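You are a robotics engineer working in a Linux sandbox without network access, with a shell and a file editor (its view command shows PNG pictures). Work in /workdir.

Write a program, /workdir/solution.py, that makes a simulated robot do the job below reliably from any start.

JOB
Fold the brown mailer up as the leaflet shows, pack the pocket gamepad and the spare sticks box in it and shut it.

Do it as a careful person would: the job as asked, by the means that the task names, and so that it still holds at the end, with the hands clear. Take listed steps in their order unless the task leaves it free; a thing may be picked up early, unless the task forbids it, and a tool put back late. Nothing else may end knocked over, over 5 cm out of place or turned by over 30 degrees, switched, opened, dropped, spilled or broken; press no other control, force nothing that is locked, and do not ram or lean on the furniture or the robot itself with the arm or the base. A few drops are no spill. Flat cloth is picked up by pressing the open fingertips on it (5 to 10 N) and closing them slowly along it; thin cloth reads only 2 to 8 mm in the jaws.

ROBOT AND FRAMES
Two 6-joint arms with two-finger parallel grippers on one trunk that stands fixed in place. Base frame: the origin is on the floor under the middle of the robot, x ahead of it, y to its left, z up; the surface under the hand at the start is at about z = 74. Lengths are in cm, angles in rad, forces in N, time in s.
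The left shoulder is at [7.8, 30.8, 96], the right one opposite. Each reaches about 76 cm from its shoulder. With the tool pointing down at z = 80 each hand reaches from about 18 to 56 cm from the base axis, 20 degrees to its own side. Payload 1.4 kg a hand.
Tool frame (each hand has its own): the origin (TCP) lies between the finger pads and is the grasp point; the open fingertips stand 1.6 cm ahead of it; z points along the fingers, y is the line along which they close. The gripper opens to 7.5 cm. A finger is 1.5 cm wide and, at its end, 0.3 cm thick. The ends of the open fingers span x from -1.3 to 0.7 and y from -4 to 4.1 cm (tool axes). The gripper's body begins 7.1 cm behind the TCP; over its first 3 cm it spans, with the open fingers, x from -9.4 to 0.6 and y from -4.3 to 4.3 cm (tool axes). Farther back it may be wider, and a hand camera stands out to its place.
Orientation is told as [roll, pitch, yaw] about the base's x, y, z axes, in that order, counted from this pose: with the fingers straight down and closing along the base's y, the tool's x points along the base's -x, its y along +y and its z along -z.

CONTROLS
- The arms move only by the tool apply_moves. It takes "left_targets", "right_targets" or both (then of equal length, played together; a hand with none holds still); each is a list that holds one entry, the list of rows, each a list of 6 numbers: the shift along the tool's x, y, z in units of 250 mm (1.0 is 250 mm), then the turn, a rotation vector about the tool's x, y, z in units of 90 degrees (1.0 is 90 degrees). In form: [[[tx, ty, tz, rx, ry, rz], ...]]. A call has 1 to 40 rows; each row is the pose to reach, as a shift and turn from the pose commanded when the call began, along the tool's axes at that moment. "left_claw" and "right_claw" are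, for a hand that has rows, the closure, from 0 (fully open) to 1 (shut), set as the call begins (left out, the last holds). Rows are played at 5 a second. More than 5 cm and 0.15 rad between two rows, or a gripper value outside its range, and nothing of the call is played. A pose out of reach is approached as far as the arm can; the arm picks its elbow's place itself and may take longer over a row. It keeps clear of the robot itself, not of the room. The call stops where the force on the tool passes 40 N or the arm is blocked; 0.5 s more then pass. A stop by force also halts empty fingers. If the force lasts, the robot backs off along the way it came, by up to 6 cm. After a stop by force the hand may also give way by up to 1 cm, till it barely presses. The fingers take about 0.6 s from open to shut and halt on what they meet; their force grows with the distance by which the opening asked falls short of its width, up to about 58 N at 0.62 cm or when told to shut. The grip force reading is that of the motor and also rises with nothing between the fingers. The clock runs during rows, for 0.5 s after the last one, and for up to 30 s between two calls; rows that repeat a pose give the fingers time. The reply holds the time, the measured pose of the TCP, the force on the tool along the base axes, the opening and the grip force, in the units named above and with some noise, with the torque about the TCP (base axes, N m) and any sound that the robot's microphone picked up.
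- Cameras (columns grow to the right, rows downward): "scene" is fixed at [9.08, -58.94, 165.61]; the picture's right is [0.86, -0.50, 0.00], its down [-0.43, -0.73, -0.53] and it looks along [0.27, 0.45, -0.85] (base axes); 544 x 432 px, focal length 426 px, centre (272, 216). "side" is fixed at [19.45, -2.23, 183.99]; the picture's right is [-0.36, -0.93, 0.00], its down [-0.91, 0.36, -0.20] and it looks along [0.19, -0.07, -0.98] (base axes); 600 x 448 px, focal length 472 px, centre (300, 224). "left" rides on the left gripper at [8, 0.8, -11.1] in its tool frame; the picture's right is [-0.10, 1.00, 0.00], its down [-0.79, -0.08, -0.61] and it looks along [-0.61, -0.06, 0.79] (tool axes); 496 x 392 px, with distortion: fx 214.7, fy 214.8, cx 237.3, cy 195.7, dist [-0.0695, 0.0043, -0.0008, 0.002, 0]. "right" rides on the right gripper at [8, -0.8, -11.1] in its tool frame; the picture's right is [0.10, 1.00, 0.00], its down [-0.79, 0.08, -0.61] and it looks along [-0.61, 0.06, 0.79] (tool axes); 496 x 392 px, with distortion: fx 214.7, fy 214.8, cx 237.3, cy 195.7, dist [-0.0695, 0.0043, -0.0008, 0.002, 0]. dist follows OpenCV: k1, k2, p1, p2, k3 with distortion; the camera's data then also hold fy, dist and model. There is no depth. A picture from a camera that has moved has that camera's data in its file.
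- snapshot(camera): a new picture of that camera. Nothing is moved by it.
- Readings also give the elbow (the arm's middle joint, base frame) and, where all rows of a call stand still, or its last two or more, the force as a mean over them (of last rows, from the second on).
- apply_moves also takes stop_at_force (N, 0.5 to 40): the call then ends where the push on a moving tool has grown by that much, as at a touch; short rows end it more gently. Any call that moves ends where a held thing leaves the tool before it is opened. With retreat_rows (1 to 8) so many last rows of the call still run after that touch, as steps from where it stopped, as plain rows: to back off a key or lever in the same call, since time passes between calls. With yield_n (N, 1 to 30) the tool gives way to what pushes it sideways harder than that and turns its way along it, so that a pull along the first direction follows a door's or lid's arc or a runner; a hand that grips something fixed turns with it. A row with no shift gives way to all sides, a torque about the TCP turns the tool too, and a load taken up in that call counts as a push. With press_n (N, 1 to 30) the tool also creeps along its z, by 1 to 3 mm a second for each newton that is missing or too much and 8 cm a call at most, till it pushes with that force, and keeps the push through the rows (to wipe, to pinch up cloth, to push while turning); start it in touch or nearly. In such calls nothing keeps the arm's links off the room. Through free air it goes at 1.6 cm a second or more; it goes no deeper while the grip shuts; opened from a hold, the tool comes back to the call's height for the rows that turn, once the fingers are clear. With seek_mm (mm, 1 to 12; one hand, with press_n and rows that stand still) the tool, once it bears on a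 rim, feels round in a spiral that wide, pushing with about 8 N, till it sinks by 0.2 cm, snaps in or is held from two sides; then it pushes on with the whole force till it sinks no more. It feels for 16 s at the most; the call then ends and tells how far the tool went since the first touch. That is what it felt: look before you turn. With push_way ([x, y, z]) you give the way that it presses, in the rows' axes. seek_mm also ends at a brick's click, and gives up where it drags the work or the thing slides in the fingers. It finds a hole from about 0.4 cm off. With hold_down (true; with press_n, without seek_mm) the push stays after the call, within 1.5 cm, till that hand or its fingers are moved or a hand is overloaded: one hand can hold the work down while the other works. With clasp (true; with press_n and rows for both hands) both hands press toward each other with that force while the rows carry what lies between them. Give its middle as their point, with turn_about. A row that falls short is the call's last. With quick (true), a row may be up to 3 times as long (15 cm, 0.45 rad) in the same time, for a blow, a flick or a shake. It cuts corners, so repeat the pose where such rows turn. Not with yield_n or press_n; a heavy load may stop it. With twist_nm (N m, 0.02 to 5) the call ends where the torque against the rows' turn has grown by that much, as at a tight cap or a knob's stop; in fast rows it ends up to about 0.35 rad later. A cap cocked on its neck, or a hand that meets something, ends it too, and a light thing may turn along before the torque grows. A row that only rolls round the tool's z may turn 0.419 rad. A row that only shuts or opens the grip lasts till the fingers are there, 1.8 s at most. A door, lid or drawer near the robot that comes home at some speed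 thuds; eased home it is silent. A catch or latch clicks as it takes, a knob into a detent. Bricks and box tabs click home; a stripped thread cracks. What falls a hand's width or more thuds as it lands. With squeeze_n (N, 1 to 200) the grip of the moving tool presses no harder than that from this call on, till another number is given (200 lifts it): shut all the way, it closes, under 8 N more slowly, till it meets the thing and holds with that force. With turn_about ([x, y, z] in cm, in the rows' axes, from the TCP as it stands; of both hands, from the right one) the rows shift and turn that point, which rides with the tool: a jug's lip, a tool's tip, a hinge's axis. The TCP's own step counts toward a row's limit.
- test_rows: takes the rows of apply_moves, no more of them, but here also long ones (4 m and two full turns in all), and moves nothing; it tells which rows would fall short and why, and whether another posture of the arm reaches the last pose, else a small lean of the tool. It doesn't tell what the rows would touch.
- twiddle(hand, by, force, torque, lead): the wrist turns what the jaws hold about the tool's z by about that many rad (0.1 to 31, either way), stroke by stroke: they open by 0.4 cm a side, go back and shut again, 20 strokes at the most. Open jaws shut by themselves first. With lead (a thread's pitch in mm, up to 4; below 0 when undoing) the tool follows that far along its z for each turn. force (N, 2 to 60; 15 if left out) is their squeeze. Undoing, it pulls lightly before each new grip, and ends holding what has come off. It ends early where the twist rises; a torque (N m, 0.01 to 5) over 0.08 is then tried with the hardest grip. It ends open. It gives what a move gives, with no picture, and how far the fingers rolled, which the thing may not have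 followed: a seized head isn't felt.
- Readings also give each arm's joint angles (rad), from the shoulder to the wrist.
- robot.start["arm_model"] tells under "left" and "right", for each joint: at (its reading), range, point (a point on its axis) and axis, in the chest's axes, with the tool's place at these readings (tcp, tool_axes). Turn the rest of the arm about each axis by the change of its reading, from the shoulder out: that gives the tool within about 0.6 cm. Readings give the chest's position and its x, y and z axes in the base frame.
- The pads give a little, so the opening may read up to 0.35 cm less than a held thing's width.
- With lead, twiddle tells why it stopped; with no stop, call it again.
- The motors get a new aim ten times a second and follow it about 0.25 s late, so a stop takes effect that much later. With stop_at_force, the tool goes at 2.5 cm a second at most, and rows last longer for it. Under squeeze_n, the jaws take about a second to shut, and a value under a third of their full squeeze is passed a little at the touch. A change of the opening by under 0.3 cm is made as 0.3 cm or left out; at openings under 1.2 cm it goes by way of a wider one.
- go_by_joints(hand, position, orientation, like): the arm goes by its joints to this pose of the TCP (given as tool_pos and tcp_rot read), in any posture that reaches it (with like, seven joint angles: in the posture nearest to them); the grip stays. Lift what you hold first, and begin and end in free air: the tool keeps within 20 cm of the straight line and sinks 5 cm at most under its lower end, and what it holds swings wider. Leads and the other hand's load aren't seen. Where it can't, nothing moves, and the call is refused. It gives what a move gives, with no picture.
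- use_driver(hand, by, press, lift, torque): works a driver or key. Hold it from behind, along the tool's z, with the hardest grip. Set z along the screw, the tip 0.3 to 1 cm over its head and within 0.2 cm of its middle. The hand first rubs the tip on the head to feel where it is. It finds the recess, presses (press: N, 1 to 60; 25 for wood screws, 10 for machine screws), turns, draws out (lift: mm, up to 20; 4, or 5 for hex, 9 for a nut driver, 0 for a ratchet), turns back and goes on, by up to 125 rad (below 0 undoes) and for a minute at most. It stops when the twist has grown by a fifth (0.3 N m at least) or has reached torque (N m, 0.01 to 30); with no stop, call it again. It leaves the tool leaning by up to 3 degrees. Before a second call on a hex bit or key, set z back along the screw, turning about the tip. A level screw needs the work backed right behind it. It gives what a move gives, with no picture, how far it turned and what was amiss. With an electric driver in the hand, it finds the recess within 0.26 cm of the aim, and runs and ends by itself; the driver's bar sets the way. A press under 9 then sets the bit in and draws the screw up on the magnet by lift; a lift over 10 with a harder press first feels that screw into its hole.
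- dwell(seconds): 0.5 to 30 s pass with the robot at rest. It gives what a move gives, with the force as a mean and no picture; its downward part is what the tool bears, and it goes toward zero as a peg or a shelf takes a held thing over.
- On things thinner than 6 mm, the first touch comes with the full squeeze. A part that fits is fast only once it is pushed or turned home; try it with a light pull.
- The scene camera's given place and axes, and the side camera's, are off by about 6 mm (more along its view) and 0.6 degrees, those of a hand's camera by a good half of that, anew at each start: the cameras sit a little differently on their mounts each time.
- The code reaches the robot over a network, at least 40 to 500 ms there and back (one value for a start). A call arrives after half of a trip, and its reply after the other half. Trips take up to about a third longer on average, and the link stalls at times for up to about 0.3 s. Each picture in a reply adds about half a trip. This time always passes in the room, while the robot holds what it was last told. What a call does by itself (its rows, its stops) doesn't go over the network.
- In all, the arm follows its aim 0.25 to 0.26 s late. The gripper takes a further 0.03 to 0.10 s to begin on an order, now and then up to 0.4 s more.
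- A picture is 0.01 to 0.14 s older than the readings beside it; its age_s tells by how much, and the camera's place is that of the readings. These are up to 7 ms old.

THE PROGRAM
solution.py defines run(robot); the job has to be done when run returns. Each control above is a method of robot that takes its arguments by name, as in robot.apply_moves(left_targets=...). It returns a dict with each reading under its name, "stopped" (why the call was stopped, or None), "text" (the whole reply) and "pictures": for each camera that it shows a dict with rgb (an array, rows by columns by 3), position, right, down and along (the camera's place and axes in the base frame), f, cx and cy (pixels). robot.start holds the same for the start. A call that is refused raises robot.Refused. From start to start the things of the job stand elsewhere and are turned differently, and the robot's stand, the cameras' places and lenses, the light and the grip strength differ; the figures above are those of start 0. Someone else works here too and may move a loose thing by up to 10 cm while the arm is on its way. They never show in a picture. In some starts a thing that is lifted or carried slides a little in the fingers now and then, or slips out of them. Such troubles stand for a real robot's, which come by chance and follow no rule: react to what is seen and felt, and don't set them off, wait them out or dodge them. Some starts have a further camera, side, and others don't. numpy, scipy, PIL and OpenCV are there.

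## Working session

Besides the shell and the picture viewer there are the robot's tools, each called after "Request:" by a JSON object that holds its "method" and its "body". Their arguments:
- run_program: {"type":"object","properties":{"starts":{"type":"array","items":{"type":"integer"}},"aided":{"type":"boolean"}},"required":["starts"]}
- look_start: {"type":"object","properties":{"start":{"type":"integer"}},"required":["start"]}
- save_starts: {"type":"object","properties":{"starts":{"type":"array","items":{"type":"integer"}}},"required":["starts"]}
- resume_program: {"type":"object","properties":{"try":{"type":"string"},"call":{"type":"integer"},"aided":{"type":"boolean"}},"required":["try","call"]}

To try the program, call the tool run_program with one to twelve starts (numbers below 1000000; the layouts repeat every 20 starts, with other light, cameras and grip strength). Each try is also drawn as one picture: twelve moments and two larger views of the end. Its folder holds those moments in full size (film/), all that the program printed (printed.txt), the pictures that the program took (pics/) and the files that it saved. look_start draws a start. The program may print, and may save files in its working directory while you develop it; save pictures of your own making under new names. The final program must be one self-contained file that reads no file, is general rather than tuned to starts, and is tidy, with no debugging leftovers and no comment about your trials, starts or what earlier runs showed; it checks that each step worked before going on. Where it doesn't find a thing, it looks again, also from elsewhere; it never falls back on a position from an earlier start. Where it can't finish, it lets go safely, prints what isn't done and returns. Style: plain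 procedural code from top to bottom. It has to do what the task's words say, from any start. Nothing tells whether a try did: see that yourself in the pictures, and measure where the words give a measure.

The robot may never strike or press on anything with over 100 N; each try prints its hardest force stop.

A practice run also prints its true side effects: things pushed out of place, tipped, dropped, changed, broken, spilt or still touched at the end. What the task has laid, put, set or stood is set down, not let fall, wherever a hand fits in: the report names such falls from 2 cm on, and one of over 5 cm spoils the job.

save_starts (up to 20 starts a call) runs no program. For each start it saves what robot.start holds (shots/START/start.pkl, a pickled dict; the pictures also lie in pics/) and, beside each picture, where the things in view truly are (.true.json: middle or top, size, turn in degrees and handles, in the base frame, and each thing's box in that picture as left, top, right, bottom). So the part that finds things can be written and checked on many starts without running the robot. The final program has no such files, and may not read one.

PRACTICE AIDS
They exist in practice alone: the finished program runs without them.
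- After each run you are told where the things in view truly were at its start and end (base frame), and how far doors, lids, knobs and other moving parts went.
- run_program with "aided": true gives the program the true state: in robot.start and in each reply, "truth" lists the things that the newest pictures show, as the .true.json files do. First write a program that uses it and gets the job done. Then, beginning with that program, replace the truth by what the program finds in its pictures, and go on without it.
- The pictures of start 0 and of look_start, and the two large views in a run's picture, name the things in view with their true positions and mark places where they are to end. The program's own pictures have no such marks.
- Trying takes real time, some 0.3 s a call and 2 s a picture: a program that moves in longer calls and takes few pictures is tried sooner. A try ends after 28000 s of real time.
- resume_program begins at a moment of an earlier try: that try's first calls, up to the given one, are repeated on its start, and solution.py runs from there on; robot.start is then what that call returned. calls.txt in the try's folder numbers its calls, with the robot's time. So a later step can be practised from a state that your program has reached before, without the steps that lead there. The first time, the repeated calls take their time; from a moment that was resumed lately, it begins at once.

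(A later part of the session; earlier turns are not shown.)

```bash
cd /workdir; cat src/model.py; cat src/see.py
```

```text
# The mailer's own frame: origin under the middle of its floor, x toward the lid, y to the left, z up.
CARD = 0.3


def make_panels():
    """name: (parent, a point on the crease, the way out from the crease, outline in the flat blank)."""
    P = {"floor": (None, (0, 0), (1, 0), [(-5.66, -9.82), (5.66, -9.82), (5.66, 9.82), (-5.66, 9.82)])}
    for n, e in (("front", -1), ("back", 1)):
        P[n] = ("floor", (5.66 * e, 0), (e, 0), [(5.66 * e, -9.5), (11.95 * e, -9.5), (11.95 * e, 9.5), (5.66 * e, 9.5)])
    P["lid"] = ("back", (11.95, 0), (1, 0), [(11.95, -8.67), (22.95, -8.67), (22.95, 8.67), (11.95, 8.67)])
    half = [(22.95, 8.2), (26.5, 8.2), (27.55, 7.92), (28.32, 7.15), (28.6, 6.1)]
    P["tuck"] = ("lid", (22.95, 0), (1, 0), half + [(x, -y) for x, y in half[::-1]])
    for n, s in (("L", 1), ("R", -1)):
        for wall, e in (("front", -1), ("back", 1)):
            ear = [(6.0, 9.5), (6.0, 14.3), (6.4, 14.7), (10.1, 14.7), (11.5, 12.3), (11.7, 9.5)]
            P[wall + n] = (wall, (0, 9.5 * s), (0, s), [(x * e, y * s) for x, y in ear])
        for kind, parent, y0, y1, x0, x1 in (("outer", "floor", 9.82, 16.13, 5.8, 5.8), ("top", "outer" + n, 16.13, 16.8, 5.4, 5.35),
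                                             ("inner", "top" + n, 16.8, 22.9, 5.35, 5.05)):
            P[kind + n] = (parent, (0, y0 * s), (0, s), [(-x0, y0 * s), (-x1, y1 * s), (x1, y1 * s), (x0, y0 * s)])
        wing = [(12.25, 8.67), (12.45, 9.6), (12.9, 10.6), (14.3, 12.25), (16.9, 14.1), (20.3, 14.1), (22.2, 8.67)]
        P["wing" + n] = ("lid", (0, 8.67 * s), (0, s), [(x, y * s) for x, y in wing])
    return P


PANELS = make_panels()
BLANK = [p[3] for p in PANELS.values()]
CREASES = [n for n in PANELS if n != "floor"]


def frames(angles):
    """Where each panel of the flat blank goes with the creases at these angles (degrees)."""
    F = {"floor": np.eye(4)}
    for n in CREASES:
        parent, at, out, _ = PANELS[n]
        R = expm(np.array([out[1], -out[0], 0.0]) * np.radians(angles.get(n, 0.0)))
        p = np.array([at[0], at[1], CARD / 2])
        F[n] = F[parent] @ pose(p - R @ p, R)
    return F


def make_edges(gap=0.6):
    """Points along the flat blank's cut edges, each with the way out of the card there."""
    rows = []
    for n, (_, _, _, outline) in PANELS.items():
        pts = np.array(outline, float)
        lines = [(a, b, pts.mean(0), 1) for a, b in zip(pts[:-1], pts[1:])]
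        if n == "floor":
            lines = [(np.array([1.9 * e, y * s]), np.array([4.05 * e, y * s]), np.array([3 * e, 9.17 * s]), -1)
                     for e in (1, -1) for s in (1, -1) for y in (8.93,)]
        elif n in ("back", "lid") or n[:3] == "top":
            lines = []
        elif n == "front":
            arc = [np.array([-11.95 + 1.1 * np.cos(a), 1.1 * np.sin(a)]) for a in np.radians([-75, -37, 0, 37, 75])]
            lines = [(np.array([-11.95, 1.3 * s]), np.array([-11.95, 9.4 * s]), pts.mean(0), 1) for s in (1, -1)]
            lines += [(a, b, np.array([-11.95, 0]), -1) for a, b in zip(arc[:-1], arc[1:])]
        elif n[:5] == "outer":
            lines = [lines[0], lines[2]]
        elif n[:5] == "inner":
            y = pts[1, 1]
            lines = [lines[0], lines[2]] + [(np.array([a, y]), np.array([b, y]), pts.mean(0), 1) for a, b in ((-5, -4.2), (-1.7, 1.7), (4.2, 5))]
        for a, b, middle, sign in lines:
            count = max(1, int(round(np.linalg.norm(b - a) / gap)))
            out = np.array([b[1] - a[1], a[0] - b[0]]) / np.linalg.norm(b - a)
            out *= sign * np.sign(out @ (a - middle))
            rows += [[*(a + (b - a) * (i + 0.5) / count), *out] for i in range(count)]
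    return np.array(rows)


EDGES = make_edges()
ROUND = [(3.5 + 2.5 * np.cos(a), 2.5 * np.sin(a)) for a in np.radians(range(-90, 91, 30))]
THINGS = {"gamepad": dict(outline=ROUND + [(-x, -y) for x, y in ROUND], width=5.0, height=1.7),
          "sticks box": dict(outline=[(3.5, 2.25), (-3.5, 2.25), (-3.5, -2.25), (3.5, -2.25)], width=4.5, height=2.0)}


# Pictures are redrawn as those of an ideal camera with this focal length, centre and size.
FOCAL, CENTRE, SIZE = 215.0, np.array([280.0, 215.0]), (560, 430)
# Views from above cover this part of the table, in cells of half a centimetre.
GRID = np.stack(np.meshgrid(np.arange(8, 80, 0.5), np.arange(-60, 60, 0.5), indexing="ij"), -1)


def project(pts):
    return FOCAL * pts[..., :2] / np.maximum(pts[..., 2:], 0.5) + CENTRE


def sample(image, uv):
    uv = uv.astype(np.float32)
    return cv2.remap(image, uv[..., 0], uv[..., 1], cv2.INTER_LINEAR)


def ramp(x, low, high):
    return np.clip((x - low) / (high - low), 0, 1)


def cover(solids):
    """The pixels that convex solids cover; their corners are given in the camera's frame."""
    mask = np.zeros(SIZE[::-1], np.uint8)
    corners = np.int32(16 * np.clip(project(np.vstack(solids)), -3000, 3000) + 0.5)
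    for part in np.split(corners, np.cumsum([len(s) for s in solids[:-1]], dtype=int)):
        cv2.fillConvexPoly(mask, cv2.convexHull(part), 1, shift=4)
    return mask


def view_of(hand, pic, q, lean, width):
    """Straighten a hand camera's picture and tell its colours apart. warm is 0 on the blue mat and 1 on the brown card; grey
    things have 0.63 and the sticks box has -0.5. clear is what the gripper doesn't hide."""
    x, y = np.moveaxis((np.stack(np.meshgrid(*map(np.arange, SIZE)), -1) - CENTRE) / FOCAL, -1, 0)
    k1, k2, p1, p2, k3 = pic.get("dist", np.zeros(5))
    r2 = x * x + y * y
    gain = 1 + r2 * (k1 + r2 * (k2 + r2 * k3))
    u = pic["f"] * (x * gain + 2 * p1 * x * y + p2 * (r2 + 2 * x * x)) + pic["cx"] - 0.5
    v = pic.get("fy", pic["f"]) * (y * gain + p1 * (r2 + 2 * y * y) + 2 * p2 * x * y) + pic["cy"] - 0.5
    rgb = cv2.remap(pic["rgb"], np.float32(u), np.float32(v), cv2.INTER_CUBIC, borderMode=cv2.BORDER_REPLICATE)
    S["mount"].setdefault(hand, inv(fk(hand, q)[0]) @ pose(pic["position"], square(np.array([pic["right"], pic["down"], pic["along"]]).T)))
    finger = np.array([(0.6, 0, 1.6), (-0.5, 0, 1.6), (0.6, 0.8, -1), (0.6, 2.7, -5), (0.6, 2.7, -7), (0.6, 0, -7), (-9, 0, -6), (-6, 0, -5)])
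    body = [(x, y, z) for x in (-9, 0.6) for y in (-4.5, 4.5) for z in (-5.7, -12)]
    own = cover([carry(inv(S["mount"][hand]), p) for p in (body, finger + [0, width / 2, 0], finger * [1, -1, 1] - [0, width / 2, 0])])
    clear = (u > 0) & (v > 0) & (u < pic["rgb"].shape[1] - 1) & (v < pic["rgb"].shape[0] - 1) & (cv2.dilate(own, np.ones((7, 7))) == 0)
    r, g, b = cv2.split(cv2.GaussianBlur(np.float32(rgb), (0, 0), 0.7) + 8)
    full = np.where(r > 255, np.maximum(r, 0.9 * g * g / b), r)  # what red would read if it weren't overexposed
    warm = np.log(full / b)
    blue = (warm < -0.2) & (g > 60) & clear
    if blue.sum() > 3000:
        S["tint"][hand] = np.median(warm[blue]), np.median(g[blue])
    return dict(hand=hand, q=q, lean=lean, rgb=rgb, red=r, clear=np.float32(clear),
                warm=np.float32((warm - S["tint"][hand][0]) / 0.92), bright=np.float32(g / S["tint"][hand][1]))


def photo(hand):
    return view_of(hand, S["robot"].snapshot(camera=hand)["pictures"][hand], joints(hand), leaning(hand), opening(hand))


def eye(view):
    """Where the camera truly was."""
    return true_pose(view["hand"], view["q"], view["lean"]) @ S["mount"][view["hand"]]


def evidence(view, name):
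    """For each pixel, 1 where it shows a thing of this colour, -1 where it shows something else, and 0 where it can't tell."""
    warm = view["warm"]
    grey = ramp(warm, 0.35, 0.5) * ramp(warm, 0.85, 0.75)
    known = view["clear"] * (1 - cv2.erode(grey * ramp(view["bright"], 0.7, 0.5), np.ones((3, 3))))
    if name == "card":
        core = cv2.erode(ramp(warm, 0.78, 0.88) * ramp(warm, 1.45, 1.3), np.ones((2, 2)))
        like = cv2.dilate(core, np.ones((6, 6)), anchor=(2, 2)) * ramp(warm, 0.3, 0.65)
    elif name == "mat":
        like = ramp(warm, 0.4, 0.2)
    elif name == "gamepad":
        like = cv2.dilate(cv2.erode(grey, np.ones((5, 5))), np.ones((7, 7))) * ramp(warm, 0.15, 0.45)
    else:
        like = cv2.morphologyEx(ramp(warm, -0.13, -0.3), cv2.MORPH_CLOSE, np.ones((7, 7)))
    return np.float32((2 * like - 1) * known)


def from_above(view, name, height):
    """A picture's evidence for a colour, laid on the level plane at this height."""
    return sample(evidence(view, name), project(carry(inv(eye(view)), np.dstack([GRID, np.full(GRID.shape[:2], TABLE + height)]))))


def footprint(outlines, place, grow=0.0, origin=GRID[0, 0], shape=GRID.shape[:2]):
    """The cells that these outlines cover when they lie at (x, y, yaw), widened by grow."""
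    mask = np.zeros(shape, np.uint8)
    for outline in outlines:
        cells = 2 * (np.array(outline) @ rot("z", place[2])[:2, :2].T + place[:2] - origin)
        cv2.fillPoly(mask, [np.int32(np.round(16 * cells[:, ::-1]))], 1, shift=4)
    return cv2.distanceTransform(1 - mask, cv2.DIST_L2, 3) <= 2 * grow


def best_match(views, name, height, outlines, yaws, rim, allowed=True):
    """Where from above these outlines are best filled with a colour that is missing on a rim round them; and how well, up to 1."""
    layers = np.array([from_above(v, name, height) for v in views])
    n = int(2 * (np.linalg.norm(np.vstack(outlines), axis=1).max() + rim)) + 1
    padded = np.pad(layers.sum(0) / np.maximum(abs(layers).sum(0), 1), n)
    found = []
    for yaw in yaws:
        inner, outer = [footprint(outlines, np.array([0, 0, yaw]), grow, np.full(2, -n / 2), (2 * n + 1,) * 2) for grow in (0, rim)]
        template = np.float32(inner / inner.sum() - (outer & ~inner) / (outer & ~inner).sum()) / 2
        _, score, _, (j, i) = cv2.minMaxLoc(cv2.matchTemplate(padded, template, cv2.TM_CCORR) * np.float32(allowed))
        found.append((score, *GRID[i, j], yaw))
    return np.array(max(found)[1:]), max(found)[0]


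def silhouette_fit(views, name, solids, guess, steps, scans={}):
    """Change the numbers that solids takes till its outline agrees best with the pictures. scans gives for some of them
    values to try first. Also tells the share of the outline's seen area that has the colour, less the rest."""
    seen = [(inv(eye(v)), evidence(v, name)) for v in views]

    def tally(x, layer=lambda e: e):
        parts = solids(x)
        return sum(cv2.sumElems(cv2.copyTo(layer(e), cover([carry(back, p) for p in parts])))[0] for back, e in seen)

    def score(x):
        return tally(x) - 2 * np.sum(((x - guess) / steps) ** 2) ** 0.5

    x, best = guess, score(guess)
    for size in (1, 0.5, 0.25, 0.12, 0.06):
        for sweep in range(12):
            before = best
            for k, step in enumerate(np.diag(steps)):
                scan = scans.get(k, []) if sweep == 1 and size > 0.4 else []
                for trial in [x + size * step, x - size * step] + [x + step * (value - x[k]) / steps[k] for value in scan]:
                    value = score(trial)
                    if value > best:
                        x, best = trial, value
            if best <= before and sweep > 0:
                break
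    return x, tally(x) / max(tally(x, abs), 1)


def prism(outline, low, high):
    return np.array([(x, y, z) for x, y in outline for z in (low, high)])


def find_thing(name, views, near=None, floor=0.0):
    """A thing's place (x, y, yaw) on the mat or near a place, or None."""
    outline, height = THINGS[name]["outline"], THINGS[name]["height"]
    allowed = S["table"] if near is None else np.linalg.norm(GRID - near[:2], axis=-1) < 14
    place, score = best_match(views, name, floor + 0.8 * height, [outline], range(0, 180, 10), 1.5, allowed)
    if score < 0.5:
        return None
    views = sorted(views, key=lambda v: -np.sum(from_above(v, name, floor + height)[footprint([outline], place)]))[:3]
    body = prism(outline, floor, floor + height)
    place, share = silhouette_fit(views, name, lambda x: [carry(flat_pose(*x), body)], place, np.array([0.6, 0.6, 6]))
    return place if share > 0.5 else None


def find_mailer(views, names):
    """Fit the mailer's place and the angles of these creases. Tells how well that agrees with the pictures, up to 1."""
    slabs = {n: prism(p[3], 0, CARD) for n, p in PANELS.items()}

    def solids(x):
        F, B = frames({**S["angles"], **dict(zip(names, x[3:]))}), flat_pose(*x[:3])
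        return [carry(B @ F[n], slab) for n, slab in slabs.items()]

    guess = np.r_[S["box"], [S["angles"].get(n, 0) for n in names]]
    scans = {3 + k: range(-30 if n == "lid" else 0, 105, 10) for k, n in enumerate(names)}
    x, share = silhouette_fit(views, "card", solids, guess, np.r_[1, 1, 3, [8] * len(names)], scans)
    S["box"] = x[:3]
    S["angles"].update(zip(names, x[3:]))
    return share


def flat_fit(view, seen, reaches=(35, 30, 25, 18, 12, 8, 5, 3, 2, 2, 2)):
    """Draw the flat blank's pose in the camera's frame onto its edges in the picture. Also tells how many edge points agree."""
    warm = ramp(view["warm"], 0.6, 0.85) * ramp(view["red"], 53, 83) * cv2.erode(view["clear"], np.ones((5, 5)))
    blue = ramp(view["warm"], 0.35, 0.12)
    P = np.c_[EDGES[:, :2], np.full(len(EDGES), CARD)]
    N = np.c_[EDGES[:, 2:], np.zeros(len(EDGES))]
    rows = np.arange(len(EDGES))
    for reach in reaches:
        Q = carry(seen, P)
        uv = project(Q)
        t = project(carry(seen, P + 0.1 * np.cross(N, [0, 0, 1]))) - uv
        n = np.c_[t[:, 1], -t[:, 0]] / (np.linalg.norm(t, axis=1)[:, None] + 1e-9)
        n *= np.sign(np.sum(n * (project(carry(seen, P + 0.1 * N)) - uv), 1))[:, None]
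        d = np.arange(-reach - 4, reach + 4.01, 0.5)
        line = uv[:, None] + d[None, :, None] * n[:, None]
        r, w, b = [sample(np.float32(layer), line) for layer in (view["red"], warm, blue)]
        g = (r[:, 7:-9] - r[:, 9:-7]) / (r[:, 4:-12] + 12) * w[:, 3:-13]
        if reach > 4:
            g = g * np.maximum(b[:, 16:], b[:, 12:-4])
        d = d[8:-8]
        k = np.clip(np.argmax(g * np.exp(-0.5 * (d / reach) ** 2), 1), 1, len(d) - 2)
        before, peak, after = g[rows, k - 1], g[rows, k], g[rows, k + 1]
        off = d[k] + 0.25 * np.clip((before - after) / np.minimum(before - 2 * peak + after, -1e-6), -2, 2)
        ok = (peak > 0.06) & (Q[:, 2] > 3)
        J = np.stack([np.sum((project(Q + 1e-3 * dq) - uv) * n, 1) / 1e-3 for dq in [*np.eye(3), *(np.cross(a, Q) for a in np.eye(3))]], 1)
        x = np.zeros(6)
        for _ in range(6):
            weight = ok / (1 + ((off - J @ x) / max(0.5, reach / 4)) ** 2)
            x = np.linalg.solve(J.T @ (weight[:, None] * J) + np.diag([1, 1, 1, 100, 100, 100]) * reach ** 2 / 4, J.T @ (weight * off))
        seen = pose(x[:3], expm(x[3:])) @ seen
    return seen, np.sum(ok & (np.abs(off - J @ x) < 1))


def tip_pixel(gray, guess):
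    x0, y0 = np.int32(guess) - 16
    g = cv2.resize(np.float32(gray[y0:y0 + 36, x0:x0 + 32]), None, fx=6, fy=6, interpolation=cv2.INTER_CUBIC)
    dark, bright = np.percentile(g, 3), np.median(g[:24])
    _, labels, stats, _ = cv2.connectedComponentsWithStats(np.uint8(g < (dark + bright) / 2))
    ys, xs = np.nonzero(labels == 1 + np.argmax(stats[1:, 4]))
    return np.array([x0 + (xs[ys <= ys.min() + 6].mean() + 0.5) / 6, y0 + ys.min() / 6]) - 0.5


def camera_mount(hand, views):
    """The camera's pose on the tool, from where the open fingertips show in its pictures."""
    M = S["mount"][hand]
    gray = np.max([v["rgb"].max(-1) for v in views if v["hand"] == hand], 0)
    A, b = np.zeros((3, 3)), np.zeros(3)
    for tip in ([0.58, 3.93, 1.6], [0.58, -3.93, 1.6]):
        d = M[:3, :3] @ np.r_[(tip_pixel(gray, project(carry(inv(M), tip))) - CENTRE) / FOCAL, 1]
        across = np.eye(3) - np.outer(d, d) / (d @ d)
        A, b = A + across, b + across @ tip
    return pose(np.linalg.solve(A, b), M[:3, :3])


def fit_arms(views, box):
    """Fit both arms' errors and the blank's place to what the hand cameras saw of the flat blank. Gives each view's misfit."""
    mounts = {h: camera_mount(h, views) for h in HANDS}
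    ahead = {h: ik(h, pose((42, 30 * SIDE[h], 88), DOWN))[0] for h in HANDS}
    n = len(ERROR_MEAN)

    def unpack(z):
        errors = {h: ERROR_MEAN + ERROR_SPREAD * z[k * n:k * n + n] for k, h in enumerate(HANDS)}
        return errors, {h: mounts[h] @ pose(p[27:30], expm(np.radians(p[24:27]))) for h, p in errors.items()}, box + z[-3:]

    def misfit(z):
        errors, mount, place = unpack(z)
        out = []
        for v in views:
            h = v["hand"]
            D = inv(true_pose(h, v["q"], v["lean"], errors[h])) @ flat_pose(*place) @ inv(v["seen"]) @ inv(mount[h])
            out.append(np.r_[(carry(D, TIP) - TIP) / 0.06, np.degrees(rotvec(D[:3, :3])) / 0.13] * v["weight"])
        for h, q in ahead.items():  # straight ahead of its shoulder a hand is about where it reads
            out.append((true_pose(h, q, 0.0, errors[h]) - fk(h, q)[0])[:3, 3] / [0.3, 0.2, 0.15])
        return np.concatenate(out)

    z = np.zeros(2 * n + 3)
    prior = np.diag(np.r_[np.ones(2 * n), [0.01] * 3])
    for _ in range(3):
        e = misfit(z)
        J = np.stack([(misfit(z + 0.01 * d) - e) / 0.01 for d in np.eye(len(z))], 1)
        z = z - np.linalg.solve(J.T @ J + prior, J.T @ e + prior @ z)
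    S["errors"], S["mount"], S["box"] = unpack(z)
    for h in HANDS:
        start_from_here(h)
    return np.sqrt(np.mean(misfit(z)[:-6].reshape(-1, 6) ** 2, 1))
```

```bash
cd /workdir; cat src/job.py
```

```text
def other(hand):
    return HANDS[hand == "left"]


def shifted(w, dz=0.0, push=None, step=None):
    """The same waypoint higher up, or with another push or pace."""
    w = w + np.r_[0, 0, dz, np.zeros(8)]
    w[6:9] = w[6:9] if push is None else push
    w[9] = w[9] if step is None else step
    return w


def beside(hand, like=None):
    """The place high beside the mailer where a hand waits and turns, with the hand turned as in the waypoint like."""
    w = spot((-2, 23, 15), 0, (-8, 17), step=4, side=SIDE[hand], frame=np.clip(S["box"], [34, -8, -10], [40, 8, 10]))
    if like is not None:
        w[3:6] = like[3], *(0.5 * (like[4:6] + w[4:6]))
    return w


def travel(goals, claws={}):
    """Take free hands to waypoints. A hand that has far to turn does so beside the mailer."""
    paths = {}
    for h, w in goals.items():
        now = S["goal"][h]
        paths[h] = [beside(h, now), beside(h), beside(h, w), w] if abs(now[3] - w[3]) > 35 else [w]
        paths[h] = [shifted(p, 0, 0, 4) for p in paths[h]]
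    move(paths, claws)


def press_on(spots, claws={}, height=5.0):
    """Come down on the card from above and then push as the waypoints say."""
    move({h: [shifted(w, height, 0), shifted(w, 0.9, 0)] for h, w in spots.items()}, claws)
    for h in spots:
        trim(h)
    move({h: [shifted(w, -0.45, 0, 0.35), w] for h, w in spots.items()})


def settled(hand):
    """The hand's goal, moved to where its fingers stand, so that they drag nothing along as the push ends."""
    return S["goal"][hand] + np.r_[0.8 * off_goal(hand)[:2], np.zeros(9)]


def lift_off(hands, height=5.0, claws={}):
    move({h: [shifted(settled(h), 0, 0), shifted(settled(h), height, 0, 2.5)] for h in hands}, claws)
    for h in hands:
        S["trim"][h] = np.zeros(3)


def fingertips(hand):
    """Both fingertips in the mailer's frame."""
    T = inv(flat_pose(*S["box"])) @ where(hand)
    return carry(T, [TIP + [0, s * opening(hand) / 2, 0] for s in (1, -1)])


def let_go(hand, back=5.0, width=7.5):
    """Stop pushing, open the fingers and draw them back along their length."""
    w = settled(hand)
    if np.any(w[6:9]):
        move({hand: [shifted(w, 0, (0, 0, -2))]}, {hand: claw(opening(hand) + 0.35)})
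    move({hand: [shifted(w, 0, 0)] * 2}, {hand: claw(width)}, squeeze_n=200)
    move({hand: [backed(w, back)]})
    S["trim"][hand] = np.zeros(3)


def crack(hand, edge, out, top, pitch=0.0):
    """Stand one finger on the card and catch a flap's edge with the other, then tip the hand, and the flap with it. edge is
    a place on the flap's edge and out the way out of the card there, along x or y."""
    out = np.array(out, float)
    foot = edge + (0.4 - 7.45) * out
    low = 0.5 * abs(dirs(pitch)[1])

    def astride(tilt, width=7.45, inward=0.0, share=1.0):
        c, s = dirs(tilt)
        part = (1 - share) * width
        R = expm(np.radians(tilt) * np.r_[-out[1], out[0], 0]) @ attitude(-90 * abs(out[0]), (pitch, 0))
        yaw, lean = turn_and_lean(R)
        return spot((*(foot + part * c * out), 0.22 + low - part * s), yaw, lean, (*(-inward * out), -21),
                    finger=out.sum() * (part - width / 2), side=SIDE[hand])

    def tips():
        return sorted(fingertips(hand) * [1, SIDE[hand], 1], key=lambda p: p[:2] @ out)

    tilt = 1.6
    press_on({hand: astride(tilt, share=0.85)}, {hand: 0}); say("down", hand)
    for _ in range(3):
        inner, outer = tips()
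        high = outer[2] - inner[2] + 0.26
        if abs(high) < 0.06:
            break
        tilt += 10 * high
        move({hand: [astride(tilt, share=0.85)]}); say("level %.1f" % tilt, hand)
    move({hand: [astride(tilt, 7.1, 1.5, 0.85)]}, {hand: 1}, rest=3, squeeze_n=8); say("squeeze", hand)
    width = opening(hand)
    if width > 6.2:
        foot = foot + out * (((tips()[0] - S["trim"][hand] * [1, SIDE[hand], 1])[:2] - foot) @ out)
        angles = np.r_[-1:3, 3.5, 5, 7, 9:top + 1:3]
        move({hand: [astride(tilt + 1.5, width, 2, 0.7)] * 2 + [astride(tilt, width, 6, 0.9)] + [astride(-a, width, 6) for a in angles]},
             {hand: 1}, squeeze_n=10); say("top", hand)
    return opening(hand) > 5.6


def backed(w, distance):
    """The same waypoint, drawn back along the fingers."""
    w = shifted(w, 0, 0, 2.5)
    w[:3] -= distance * tool(w)[:3, 2]
    return w


def on_lid(hand, lift=0.0, force=0.0, x=5.5):
    return spot((x, 7.8 + lift, 11.5 + 1.5 * lift), -90, (-1, 55 + 5 * lift), (0, 0, -force), 1.0, side=SIDE[hand])


def behind_flap(angle, length, depth, along=0.0, torque=0.0):
    """For a fingertip that pushes a flap up from behind, depth below its edge: its way out from the crease and its height,
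    and the same two parts of its push. along is the push toward the crease that keeps the edge on the finger."""
    c, s = dirs(angle)
    if angle <= 90:
        out, up = length * c + 0.45, length * s + 0.15 - depth
    else:
        out, up = (length - depth) * c + 0.35 * s, (length - depth) * s + 0.15 - 0.15 * c
    across = torque / (length - depth * (angle > 70))
    return out, max(up, 0.35), -along * c - across * s, -along * s + across * c


def behind_wing(hand, angle, along=0.0, torque=0.0, clear=0.0, step=2.5):
    out, up, push_out, push_up = behind_flap(angle, 16.4, 1.9, along, torque)
    far = np.clip(S["box"][0] + out - 42, 0, 12) * np.clip((angle - 15) / 25, 0, 1)
    return spot((5.66 + out + clear, 9.75, up), np.interp(angle, [10, 100, 170], [80, 65, 50]),
                (np.interp(angle, [10, 100], [3, 8]) - 1.6 * far, 3), (push_out, 0, push_up), step, side=SIDE[hand])


def sweep_lid(hand, start, top, hold):
    at = lambda *a, **k: behind_wing(hand, *a, **k)
    move({hand: [shifted(at(start, clear=1.3), 7), shifted(at(start, clear=1.3), 2.5)]}, {hand: 1})
    trim(hand); say("over", hand)
    move({hand: [at(start, clear=1.3, step=1.0), at(start, step=0.6)]}); say("down", hand)
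    along = lambda a: np.interp(a, [20, 45, 60, 90], [3.5, 2.2, 1.5, 0])
    move({hand: [at(start, along(start)), at(start + 5, along(start), 20, step=0.6), at(start + 12, along(start + 12), 20, step=1.2)]}); say("begun", hand)
    for part in np.array_split(np.linspace(start + 12, top, int((top - start) / 9))[1:], 3):
        move({hand: [at(a, along(a), 20) for a in part]}); say("%d" % part[-1], hand)
    S["reply"] = S["robot"].dwell(seconds=hold); say("held", hand)
    rest = 0.6 * top - 12
    move({hand: [at(a, 0, 20 * (a - rest) / (top - rest)) for a in np.linspace(top, rest, 8)[1:]] + [at(rest, clear=1.0), shifted(at(rest, clear=1.0), 5)]}); say("free", hand)
    S["trim"][hand] = np.zeros(3)


def raise_lid(hand):
    holder = other(hand)
    press_on({holder: spot((-1, 8.8, 0.3), -94, (-6, 40), (0, 0, -14), side=SIDE[holder])}, {holder: 1})
    sweep_lid(hand, 9, 100, 1)
    S["angles"]["back"] = 43
    lift_off([holder])


def crease_back(hand):
    holder = other(hand)
    hold = spot((0, 18, 0.3), -90, (0, 38), (0, 0, -18), side=SIDE[holder])
    travel({holder: shifted(hold, 9), hand: spot((2, 20, 17), 70, side=SIDE[hand])}, {holder: 1, hand: 1})
    press_on({holder: hold})
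    sweep_lid(hand, 42, 147, 10)
    S["angles"]["back"] = 86
    lift_off([holder])


def crease_front(hand):
    def at(angle, along=0.0, torque=0.0, clear=0.0, step=2.0):
        out, up, push_out, push_up = behind_flap(angle, 6.3, 1.8, along, torque)
        return spot((-5.66 - out - clear - 0.2, 3, up), 80, (0, 10), (-push_out, 0, push_up), step, side=SIDE[hand])

    holder = other(hand)
    hold = spot((2.5, 5, 0.3), -90, (-3, 38), (0, 0, -18), side=SIDE[holder])
    travel({holder: spot((0, 16, 10), -90, (0, 30), side=SIDE[holder]), hand: spot((-5, 16, 12), 75, side=SIDE[hand])}, {holder: 1, hand: 1})
    press_on({holder: hold})
    move({hand: [shifted(at(13, clear=1.0), 6), shifted(at(13, clear=1.0), 1.5)]}, {hand: 1})
    trim(hand)
    move({hand: [at(13, clear=1.0, step=0.7), at(13, step=0.5)]}); say("down", hand)
    move({hand: [at(13, 4.5), at(22, 4.5, 6, step=0.5), at(35, 4, 13, step=0.7), at(50, 2.5, 19, step=0.8)]}); say("50", hand)
    move({hand: [at(a, 0, 19, step=1.2) for a in (70, 90, 110, 125)] + [at(142, 0, 24, step=1.2)]}); say("142", hand)
    move({hand: [at(150, 0, 46, step=1.2)]}, rest=15); say("held", hand)
    move({hand: [at(145, 0, 22), at(125, 0, 11), at(105, 0, 4), at(88), at(80, clear=1.0), shifted(at(80, clear=1.0), 6)]}); say("free", hand)
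    S["trim"][hand] = np.zeros(3)
    S["angles"]["front"] = 85
    lift_off([holder], 9)
    move({holder: [spot((0, 16, 10), -90, (0, 30), side=SIDE[holder])], hand: [spot((-5, 17, 13), 72, side=SIDE[hand])]})


def fold_ear(hand, end):
    def at(angle, torque=0.0, clear=0.0, step=2.0):
        c, s = dirs(angle)
        off = clear + np.interp(angle, [0, 30], [1.0 + 0.3 * end, 0.65])
        lean = [np.interp(angle, [0, 90, 150], v) for v in (([-8, -18, -33], [32, 34, 33]) if end > 0 else ([-8, 0, 5], [25, 25, 24]))]
        return spot((end * (5.95 - 4.1 * s + off * c), 9.5 + 4.1 * c + off * s, 2.4), 72, lean,
                    np.array([-end * c, -s, 0]) * torque / 4.5, step, side=SIDE[hand])

    start = at(-8 + 8 * end, clear=1.2)
    outside = start + spot((0, 4, 2), frame=(0, 0, S["box"][2]), side=SIDE[hand]) * np.r_[1, 1, 0, np.zeros(8)] + np.r_[0, 0, 3, np.zeros(8)]
    travel({hand: outside}, {hand: 1})
    move({hand: [start]})
    trim(hand)
    move({hand: [at(0), at(20, 4), at(40, 4.5), at(60, 4.5), at(80, 4.5)]}); say("80", hand)
    move({hand: [at(100, 4.5), at(118, 4.5), at(135, 4.5), at(152, 5)]}, rest=15); say("150", hand)
    move({hand: [at(135, 3.5), at(115, 2), at(95, 0.5), at(80, clear=0.5), at(75, clear=2.0)]}); say("free", hand)
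    S["trim"][hand] = np.zeros(3)
    S["angles"][("back" if end > 0 else "front") + hand[0].upper()] = 87
    move({hand: [spot((-2, 19, 7), 72, (-5, 25), side=SIDE[hand])]})


def slide(target, force=7.0):
    """Press a finger on each side of the mailer and draw it to (x, y, yaw)."""
    def on(hand, frame, push=(0, 0, 0), step=1.5):
        w = spot((0, 12.5, 0.3), step=step, side=SIDE[hand], frame=frame)
        w[3:9] = np.r_[-60 * SIDE[hand], 0, 8 * SIDE[hand], push]
        return w

    press_on({h: on(h, S["box"], (0, 0, -force)) for h in HANDS}, {h: 1 for h in HANDS})
    first = np.array([carry(where(h), TIP)[:2] for h in HANDS])
    start = S["box"]
    for _ in range(3):
        now = S["box"]
        paths = {h: [] for h in HANDS}
        for h in HANDS:
            for t in (0, 0.25, 0.5, 0.75, 1):
                way = on(h, now + (t + 0.1) * (target - now))[:2] - on(h, now + t * (target - now))[:2]
                paths[h].append(on(h, now + t * (target - now), np.r_[0.42 * force * way / max(np.linalg.norm(way), 0.05), -force]))
        move(paths, rest=1)
        tips = np.array([carry(where(h), TIP)[:2] for h in HANDS])
        turn = np.degrees(np.angle(complex(*(tips[0] - tips[1])) / complex(*(first[0] - first[1]))))
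        S["box"] = start + np.r_[tips.mean(0) - first.mean(0), turn]; tell("slid " + fm(S["box"]))
        if np.all(np.abs(S["box"] - target) < [0.6, 1.0, 2.0]):
            break
    move({h: [on(h, S["box"], (0, 0, -force))] for h in HANDS})
    lift_off(HANDS)


def grip_lid(hand):
    """Take the upright lid by its edge: that keeps the mailer in place and its back wall upright."""
    travel({hand: backed(on_lid(hand, x=7), 10), other(hand): beside(other(hand), S["goal"][other(hand)])}, {hand: 0})
    trim(hand)
    move({hand: [shifted(on_lid(hand, x=7), step=2.5)]})
    move({hand: [on_lid(hand, x=6.0)]}, {hand: claw(2.5)})
    move({hand: [on_lid(hand)]}, {hand: 1}, rest=3, squeeze_n=200); say("gripped", hand)
    move({hand: [on_lid(hand, force=5)]}); say("held", hand)
    S["angles"]["back"] = 90


def right_front(hand):
    """Tip the front wall inward, so that it comes to rest as upright as it can."""
    at = lambda x, z, push=0, step=2.5: spot((x, 8, z), 0, (-15, 10), (push, 0, 0), step, side=SIDE[hand])
    travel({hand: at(-10.5, 10)}, {hand: 1})
    move({hand: [at(-10.5, 4.5), at(-6.6, 4.5, 1.5, 1.0)]}, rest=2); say("front in", hand)
    move({hand: [at(-10, 4.5), at(-10, 10), beside(hand)]})


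def at_side(hand, y, z, lean, push=(0, 0), step=1.5, width=0.0):
    """A waypoint for the inner finger of a hand that works on its side wall."""
    return spot((-3.0, y, z), 0, (np.interp(y, [13, 18], [-16, -8]), lean), (0, *push), step, -width / 2, SIDE[hand])


def raise_side(hand):
    """The hand on the lid tips the mailer, so that this one gets under the side flap, raises it and bends it over."""
    at = lambda *a, **k: at_side(hand, *a, **k)

    def raising(angle, width=0.0):
        c, s = dirs(angle)
        r = np.interp(angle, [0, 35, 90], [11.6, 10.0, 9.6])
        return at(9.82 + r * c, 0.3 + r * s, np.interp(angle, [10, 70], [48, 25]), (-0.8 * s, 0.8 * c), width=width)

    holder = other(hand)
    travel({hand: at(25, 8, 40)}, {hand: 1})
    move({hand: [at(25, 4, 48, step=2.5), at(25, 2, 48)], holder: [on_lid(holder), on_lid(holder, 1)]}); tell("tipped")
    trim(hand)
    move({hand: [at(24.5, 1.2, 48), at(21.6, 1.2, 48), raising(12)]}); say("under", hand)
    move({holder: [on_lid(holder), on_lid(holder, 0, 9)], hand: [raising(16), raising(22)]})
    move({hand: [raising(a) for a in (35, 50, 62, 72)]}); say("72", hand)
    move({hand: [raising(74, 2.6)]}, {hand: claw(2.6)})
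    move({hand: [raising(76, 5.2)]}, {hand: claw(5.2)}); say("open", hand)
    trim(hand, (1, 0, 1)); true_box()
    move({hand: [raising(85, 5.2), at(8.7, 9.6, 25, (-2.4, -1), 1.2, 5.2), at(7.0, 8.9, 25, (-1.7, -2), 1.0, 5.2), at(6.0, 7.5, 25, (-0.5, -3), 1.0, 5.2)]}); say("80", hand)


def gather_side(hand):
    """Catch a side flap that has sprung open again."""
    at = lambda *a, **k: at_side(hand, *a, **k, width=5.2)
    travel({hand: at(14.5, 10, 45)}, {hand: claw(5.2)})
    trim(hand)
    move({hand: [at(13.5, 7.6, 45), at(9, 8.1, 42, (-1, 0)), at(6.6, 8.0, 35, (-2, 0), 1.0), at(6.0, 7.5, 25, (-1, -3), 1.0)]}); say("gathered", hand)


def latch_side(hand):
    """Roll the inner wall down, pinch it over the ears and draw it down till its tabs click into the floor. The inner finger
    pushes close to the ridge, since the tabs only reach the slots if the ridge's outer crease is bent right over."""
    at = lambda *a, **k: at_side(hand, *a, **k)
    S["clicks"] = 0
    move({hand: [at(6.9, 6.9, 25, (0, -3), 0.6, 3.9)]}, {hand: claw(3.9)}); say("3.9", hand)
    move({hand: [at(7.8, 6.7, 25, (0, -4), 0.6, 2.7)]}, {hand: claw(2.7)}); say("95", hand)
    move({hand: [at(7.7, 5.5, 22, (0, -6), 0.4, 2.7), at(7.6, 4.3, 12, (0, -4), 0.6, 2.7), at(7.6, 2.8, 0, (0, -2), 0.6, 2.7)]}); say("156", hand)
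    move({hand: [at(9.45, 2.8, 0)]}, {hand: 1}, rest=4, squeeze_n=200); say("pinch", hand)
    for squeeze, push in ((8, 8), (8, 12), (12, 16)):
        move({hand: [at(9.45, 2.8, 0, (0, -push))]}, {hand: 1}, rest=2, squeeze_n=squeeze); say("drag", hand)
        if S["clicks"] or tip_at(hand)[2] < 1.2:
            break
    k = hand[0].upper()
    S["angles"].update({"outer" + k: 90, "top" + k: 90, "inner" + k: 90})
    let_go(hand, 7, 3.0); say("free", hand)


def hold_ridge(hand):
    """Press a side wall's top down level, and stay on it."""
    hold = spot((-2.8, 9.05, 7.05), -90, (-4, 54), (0, 0, -15), side=SIDE[hand])
    travel({hand: spot((-2.8, 12, 10), -90, (-4, 54), side=SIDE[hand])}, {hand: 1})
    press_on({hand: hold}, height=1.5); say("ridge", hand)


def leave_ridge(hand):
    w = shifted(settled(hand), 0, 0)
    move({hand: [w, backed(shifted(w, 0.7), 6), beside(hand, w)]})
    S["trim"][hand] = np.zeros(3)


def pick(hand, place, width, along=0.0):
    """Take a thing that lies at (x, y, yaw) by its long sides. Tells whether it is in the hand."""
    yaw = SIDE[hand] * ((SIDE[hand] * place[2] + 115) % 180 - 115)
    at = lambda z, step=2.5: spot((along, 0, z), step=step, frame=(place[0], place[1], yaw))
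    travel({hand: at(12)}, {hand: 0})
    move({hand: [at(3.5)]})
    trim(hand)
    move({hand: [at(1.5, 1.0), at(0.45, 0.5)]}); say("around", hand)
    move({hand: [at(0.45)] * 4}, {hand: 1}, squeeze_n=15); say("taken", hand)
    move({hand: [at(3, 1.0), at(12)]}, again=0); say("lifted", hand)
    S["trim"][hand] = np.zeros(3)
    return abs(opening(hand) - width) < 0.5


def put_in(hand, x, y, lean, width, back=0.0):
    """Set the held thing on the mailer's floor, lengthwise along the back wall. It is taken back by so much on the way down."""
    low = 0.75 + width / 2 * abs(dirs(lean)[1])
    at = lambda x, z, push=0, step=2.5: spot((x, y, z), -90, (lean, 0), (0, 0, -push), step, side=SIDE[hand])
    move({hand: [spot((-3, 20, 12), -90, (lean / 2, 0), side=SIDE[hand]), at(x - 1.5, 10)]}, again=0); say("above", hand)
    trim(hand)
    move({hand: [at(x - 0.5, 7.5), at(x, low + 2.7, 0, 1.5)]}, again=0); say("in", hand)
    trim(hand, (1, 1, 0))
    x += back
    move({hand: [at(x, low + 2.6, 0, 0.6), at(x, low, 0, 0.8), at(x, low, 2)]}, again=0); say("down", hand)
    move({hand: [at(x, low)] * 2}, {hand: claw(width + 0.6)}, squeeze_n=200); say("opened", hand)
    move({hand: [at(x - 0.5, low + 2.8, 0, 1.0), at(x - 1.5, 9)]}); say("out", hand)


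def push_forward(hand, y):
    """Push the sticks box toward the front wall, as far as leaves room for the tuck."""
    at = lambda x, z, lean, step=2.5: spot((x, y, z), -90, (lean, 0), step=step, side=SIDE[hand])
    move({hand: [at(1.2, 8.5, -26)]}, {hand: 1}, rest=1)
    move({hand: [at(4.1, 3, -26), at(4.6, 1.1, -26, 1.0), at(1.9, 1.1, -20, 1.0)]}); say("1.5", hand)
    trim(hand)
    move({hand: [at(0.55, 1.1, -17, 0.4)]}); say("pushed", hand)
    move({hand: [at(1.3, 1.3, -17), at(0, 10, -17), beside(hand, at(0, 0, -10))]})
    S["trim"][hand] = np.zeros(3)


def on_flap(hand, lid, crease, turn, reach, lean, push=(0, 0, 0), step=2.0):
    """A waypoint for holding one of the lid's flaps, in the lid's own axes: crease is a point of the flap's crease, turn the
    flap's rotation about it, and reach the way from there to the fingertips. lid is the lid's angle."""
    R = rot("y", -lid)
    yaw, lean = turn_and_lean(R @ turn @ attitude(-90, (0, lean)))
    return spot([5.66, 0, 6.44] + R @ (crease + turn @ reach), yaw, lean, R @ push, step, side=SIDE[hand])


def fold_wing(hand, top=126):
    """Take a wing by its faces and turn it about its crease."""
    at = lambda angle, reach=2.9: on_flap(hand, -6, (0, 8.67, 6.6), rot("z", angle), (0, reach, 0), 55)
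    travel({hand: backed(at(0), 6)}, {hand: claw(5)})
    trim(hand)
    move({hand: [at(0)]})
    move({hand: [at(0)] * 3}, {hand: 1}, squeeze_n=200); say("wing held", hand)
    move({hand: [at(a) for a in np.linspace(0, top, 13)[1:]]}, rest=2); say("wing", hand)
    move({hand: [at(a) for a in np.linspace(top, 78, 5)[1:]]}); say("back", hand)
    let_go(hand, 6, 2.5); say("free", hand)
    S["angles"]["wing" + hand[0].upper()] = 70
    move({hand: [backed(at(a), 7) for a in (50, 25)]})


def pinch_wing(hand, gap=1.2):
    """With one finger behind the lid, the other presses the wing nearly flat: it then springs back to about square."""
    at = lambda x, y, step=1.2: on_flap(hand, -4, (x, y, 6.6), np.eye(3), (0, 0, 0), 60, step=step)
    move({hand: [backed(at(-1.3, 11.5), 3), at(-1.3, 11.5)]}, {hand: claw(5)})
    trim(hand); say("beside wing", hand)
    move({hand: [at(-1.3, 7.2)]}); say("115", hand)
    move({hand: [at(-1.6, 6.0)]}, {hand: claw(3.5)}); say("130", hand)
    move({hand: [at(0.15 - gap / 2, 4.8)]}, {hand: claw(gap)}, rest=8); say("pinched", hand)
    move({hand: [at(-1.3, 7.2)]}, {hand: claw(4.4)})
    move({hand: [at(-1.3, 11), backed(at(-1.3, 11), 4)]}); say("free", hand)
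    S["trim"][hand] = np.zeros(3)
    S["angles"]["wing" + hand[0].upper()] = 92


def fold_tuck(hand, top=115):
    """Take the tuck by its faces and bend it over. The lid is bent back with that, which clears the way into the box."""
    at = lambda lid, angle, push=0: on_flap(hand, lid, (0, 1.5, 11), rot("y", -angle), (0, 0, 2.3), 22, (push, 0, -push))
    travel({hand: spot((7.6, 13, 20.3), -90, (-4, 22), side=SIDE[hand])}, {hand: 0})
    trim(hand)
    move({hand: [shifted(at(-11, 15), 0.7), at(-11, 15)]})
    move({hand: [at(-11, 15, 0.5)] * 3}, {hand: 1}, squeeze_n=200); say("tuck held", hand)
    move({hand: [at(-16, 29, 1.3), at(-21, 43, 2), at(-26, 58, 2.3)]}); say("58", hand)
    move({hand: [at(-31, 74, 2.3), at(-35, 90, 2.5), at(-39, 103, 2.5), at(-43, top, 2.5)]}, rest=2); say("tuck", hand)
    move({hand: [at(-37, 98, 1.5), at(-31, 81, 0.7), at(-25, 64)]}); say("back", hand)
    let_go(hand, 6, 3.5); say("free", hand)
    S["angles"].update(lid=-24, tuck=64)


def shut_lid(hand):
    """Take the lid and the tuck between the fingers like a roof, squeeze it till the tuck will pass the front wall, and turn
    it about the lid's crease. The finger on the lid then presses it home."""
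    def at(lid, tuck, lean, width, inward=0.0, step=1.2):
        tip = rot("y", -lid) @ ([0, 0, 11] + rot("y", -tuck) @ [0.15, 0, 3.6])
        way = tip / np.linalg.norm(tip)
        return spot([5.66, 3.5, 6.44] + tip + rot("y", lean) @ [width / 2, 0, 0], -90, (lean, 0),
                    -inward * way + 0.8 * (lid > -10) * rot("y", -90) @ way, step, side=SIDE[hand])

    def on_top(lid, lean, width, force):
        tip = rot("y", -lid) @ [0.15, 0, 7.5]
        return spot([5.66, 3.5, 6.44] + tip - rot("y", lean) @ [width / 2, 0, 0], -90, (lean, 0), rot("y", -lid) @ [-force, 0, 0], 1.2, side=SIDE[hand])

    travel({hand: spot((5, 14, 22), -90, (-15, 10), side=SIDE[hand])}, {hand: claw(4.8)})
    move({hand: [shifted(at(-19, 60, -18, 4.8, step=3), 2)]})
    trim(hand); say("over", hand)
    S["angles"].update(lid=8, tuck=88)
    move({hand: [at(-19, 60, -18, 4.8), at(-6, 74, -5, 4.8, 1.0), at(8, 88, 6, 4.8, 2.2)]}); say("8", hand)
    S["angles"].update(lid=24, tuck=112)
    move({hand: [at(17, 101, 9, 4.8, 3.2), at(24, 107, 9, 4.8, 3.5)]}); say("24", hand)
    trim(hand)
    move({hand: [at(24, 112, 9, 4.0, 2.5)]}, {hand: claw(4.0)}); say("squeezed", hand)
    leave_ridge(other(hand)); say("left", hand)
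    for lid in (38, 50, 60, 69):
        S["angles"].update(lid=lid)
        trim(hand)
        move({hand: [at(lid, 112, 33 - lid, 4.0, 0.6)]}); say("%d" % lid, hand)
    S["angles"].update(lid=72, tuck=103)
    move({hand: [on_top(71, -12, 4.7, 2.5)]}, {hand: claw(4.7)}); say("opened", hand)
    S["angles"].update(lid=90, tuck=90)
    move({hand: [on_top(78, 3, 5.8, 3), on_top(91, 12, 5.8, 5), on_top(92, 12, 5.8, 9)]}, {hand: claw(5.8)}, rest=8); say("shut", hand)
    lift_off([hand]); say("free", hand)
```

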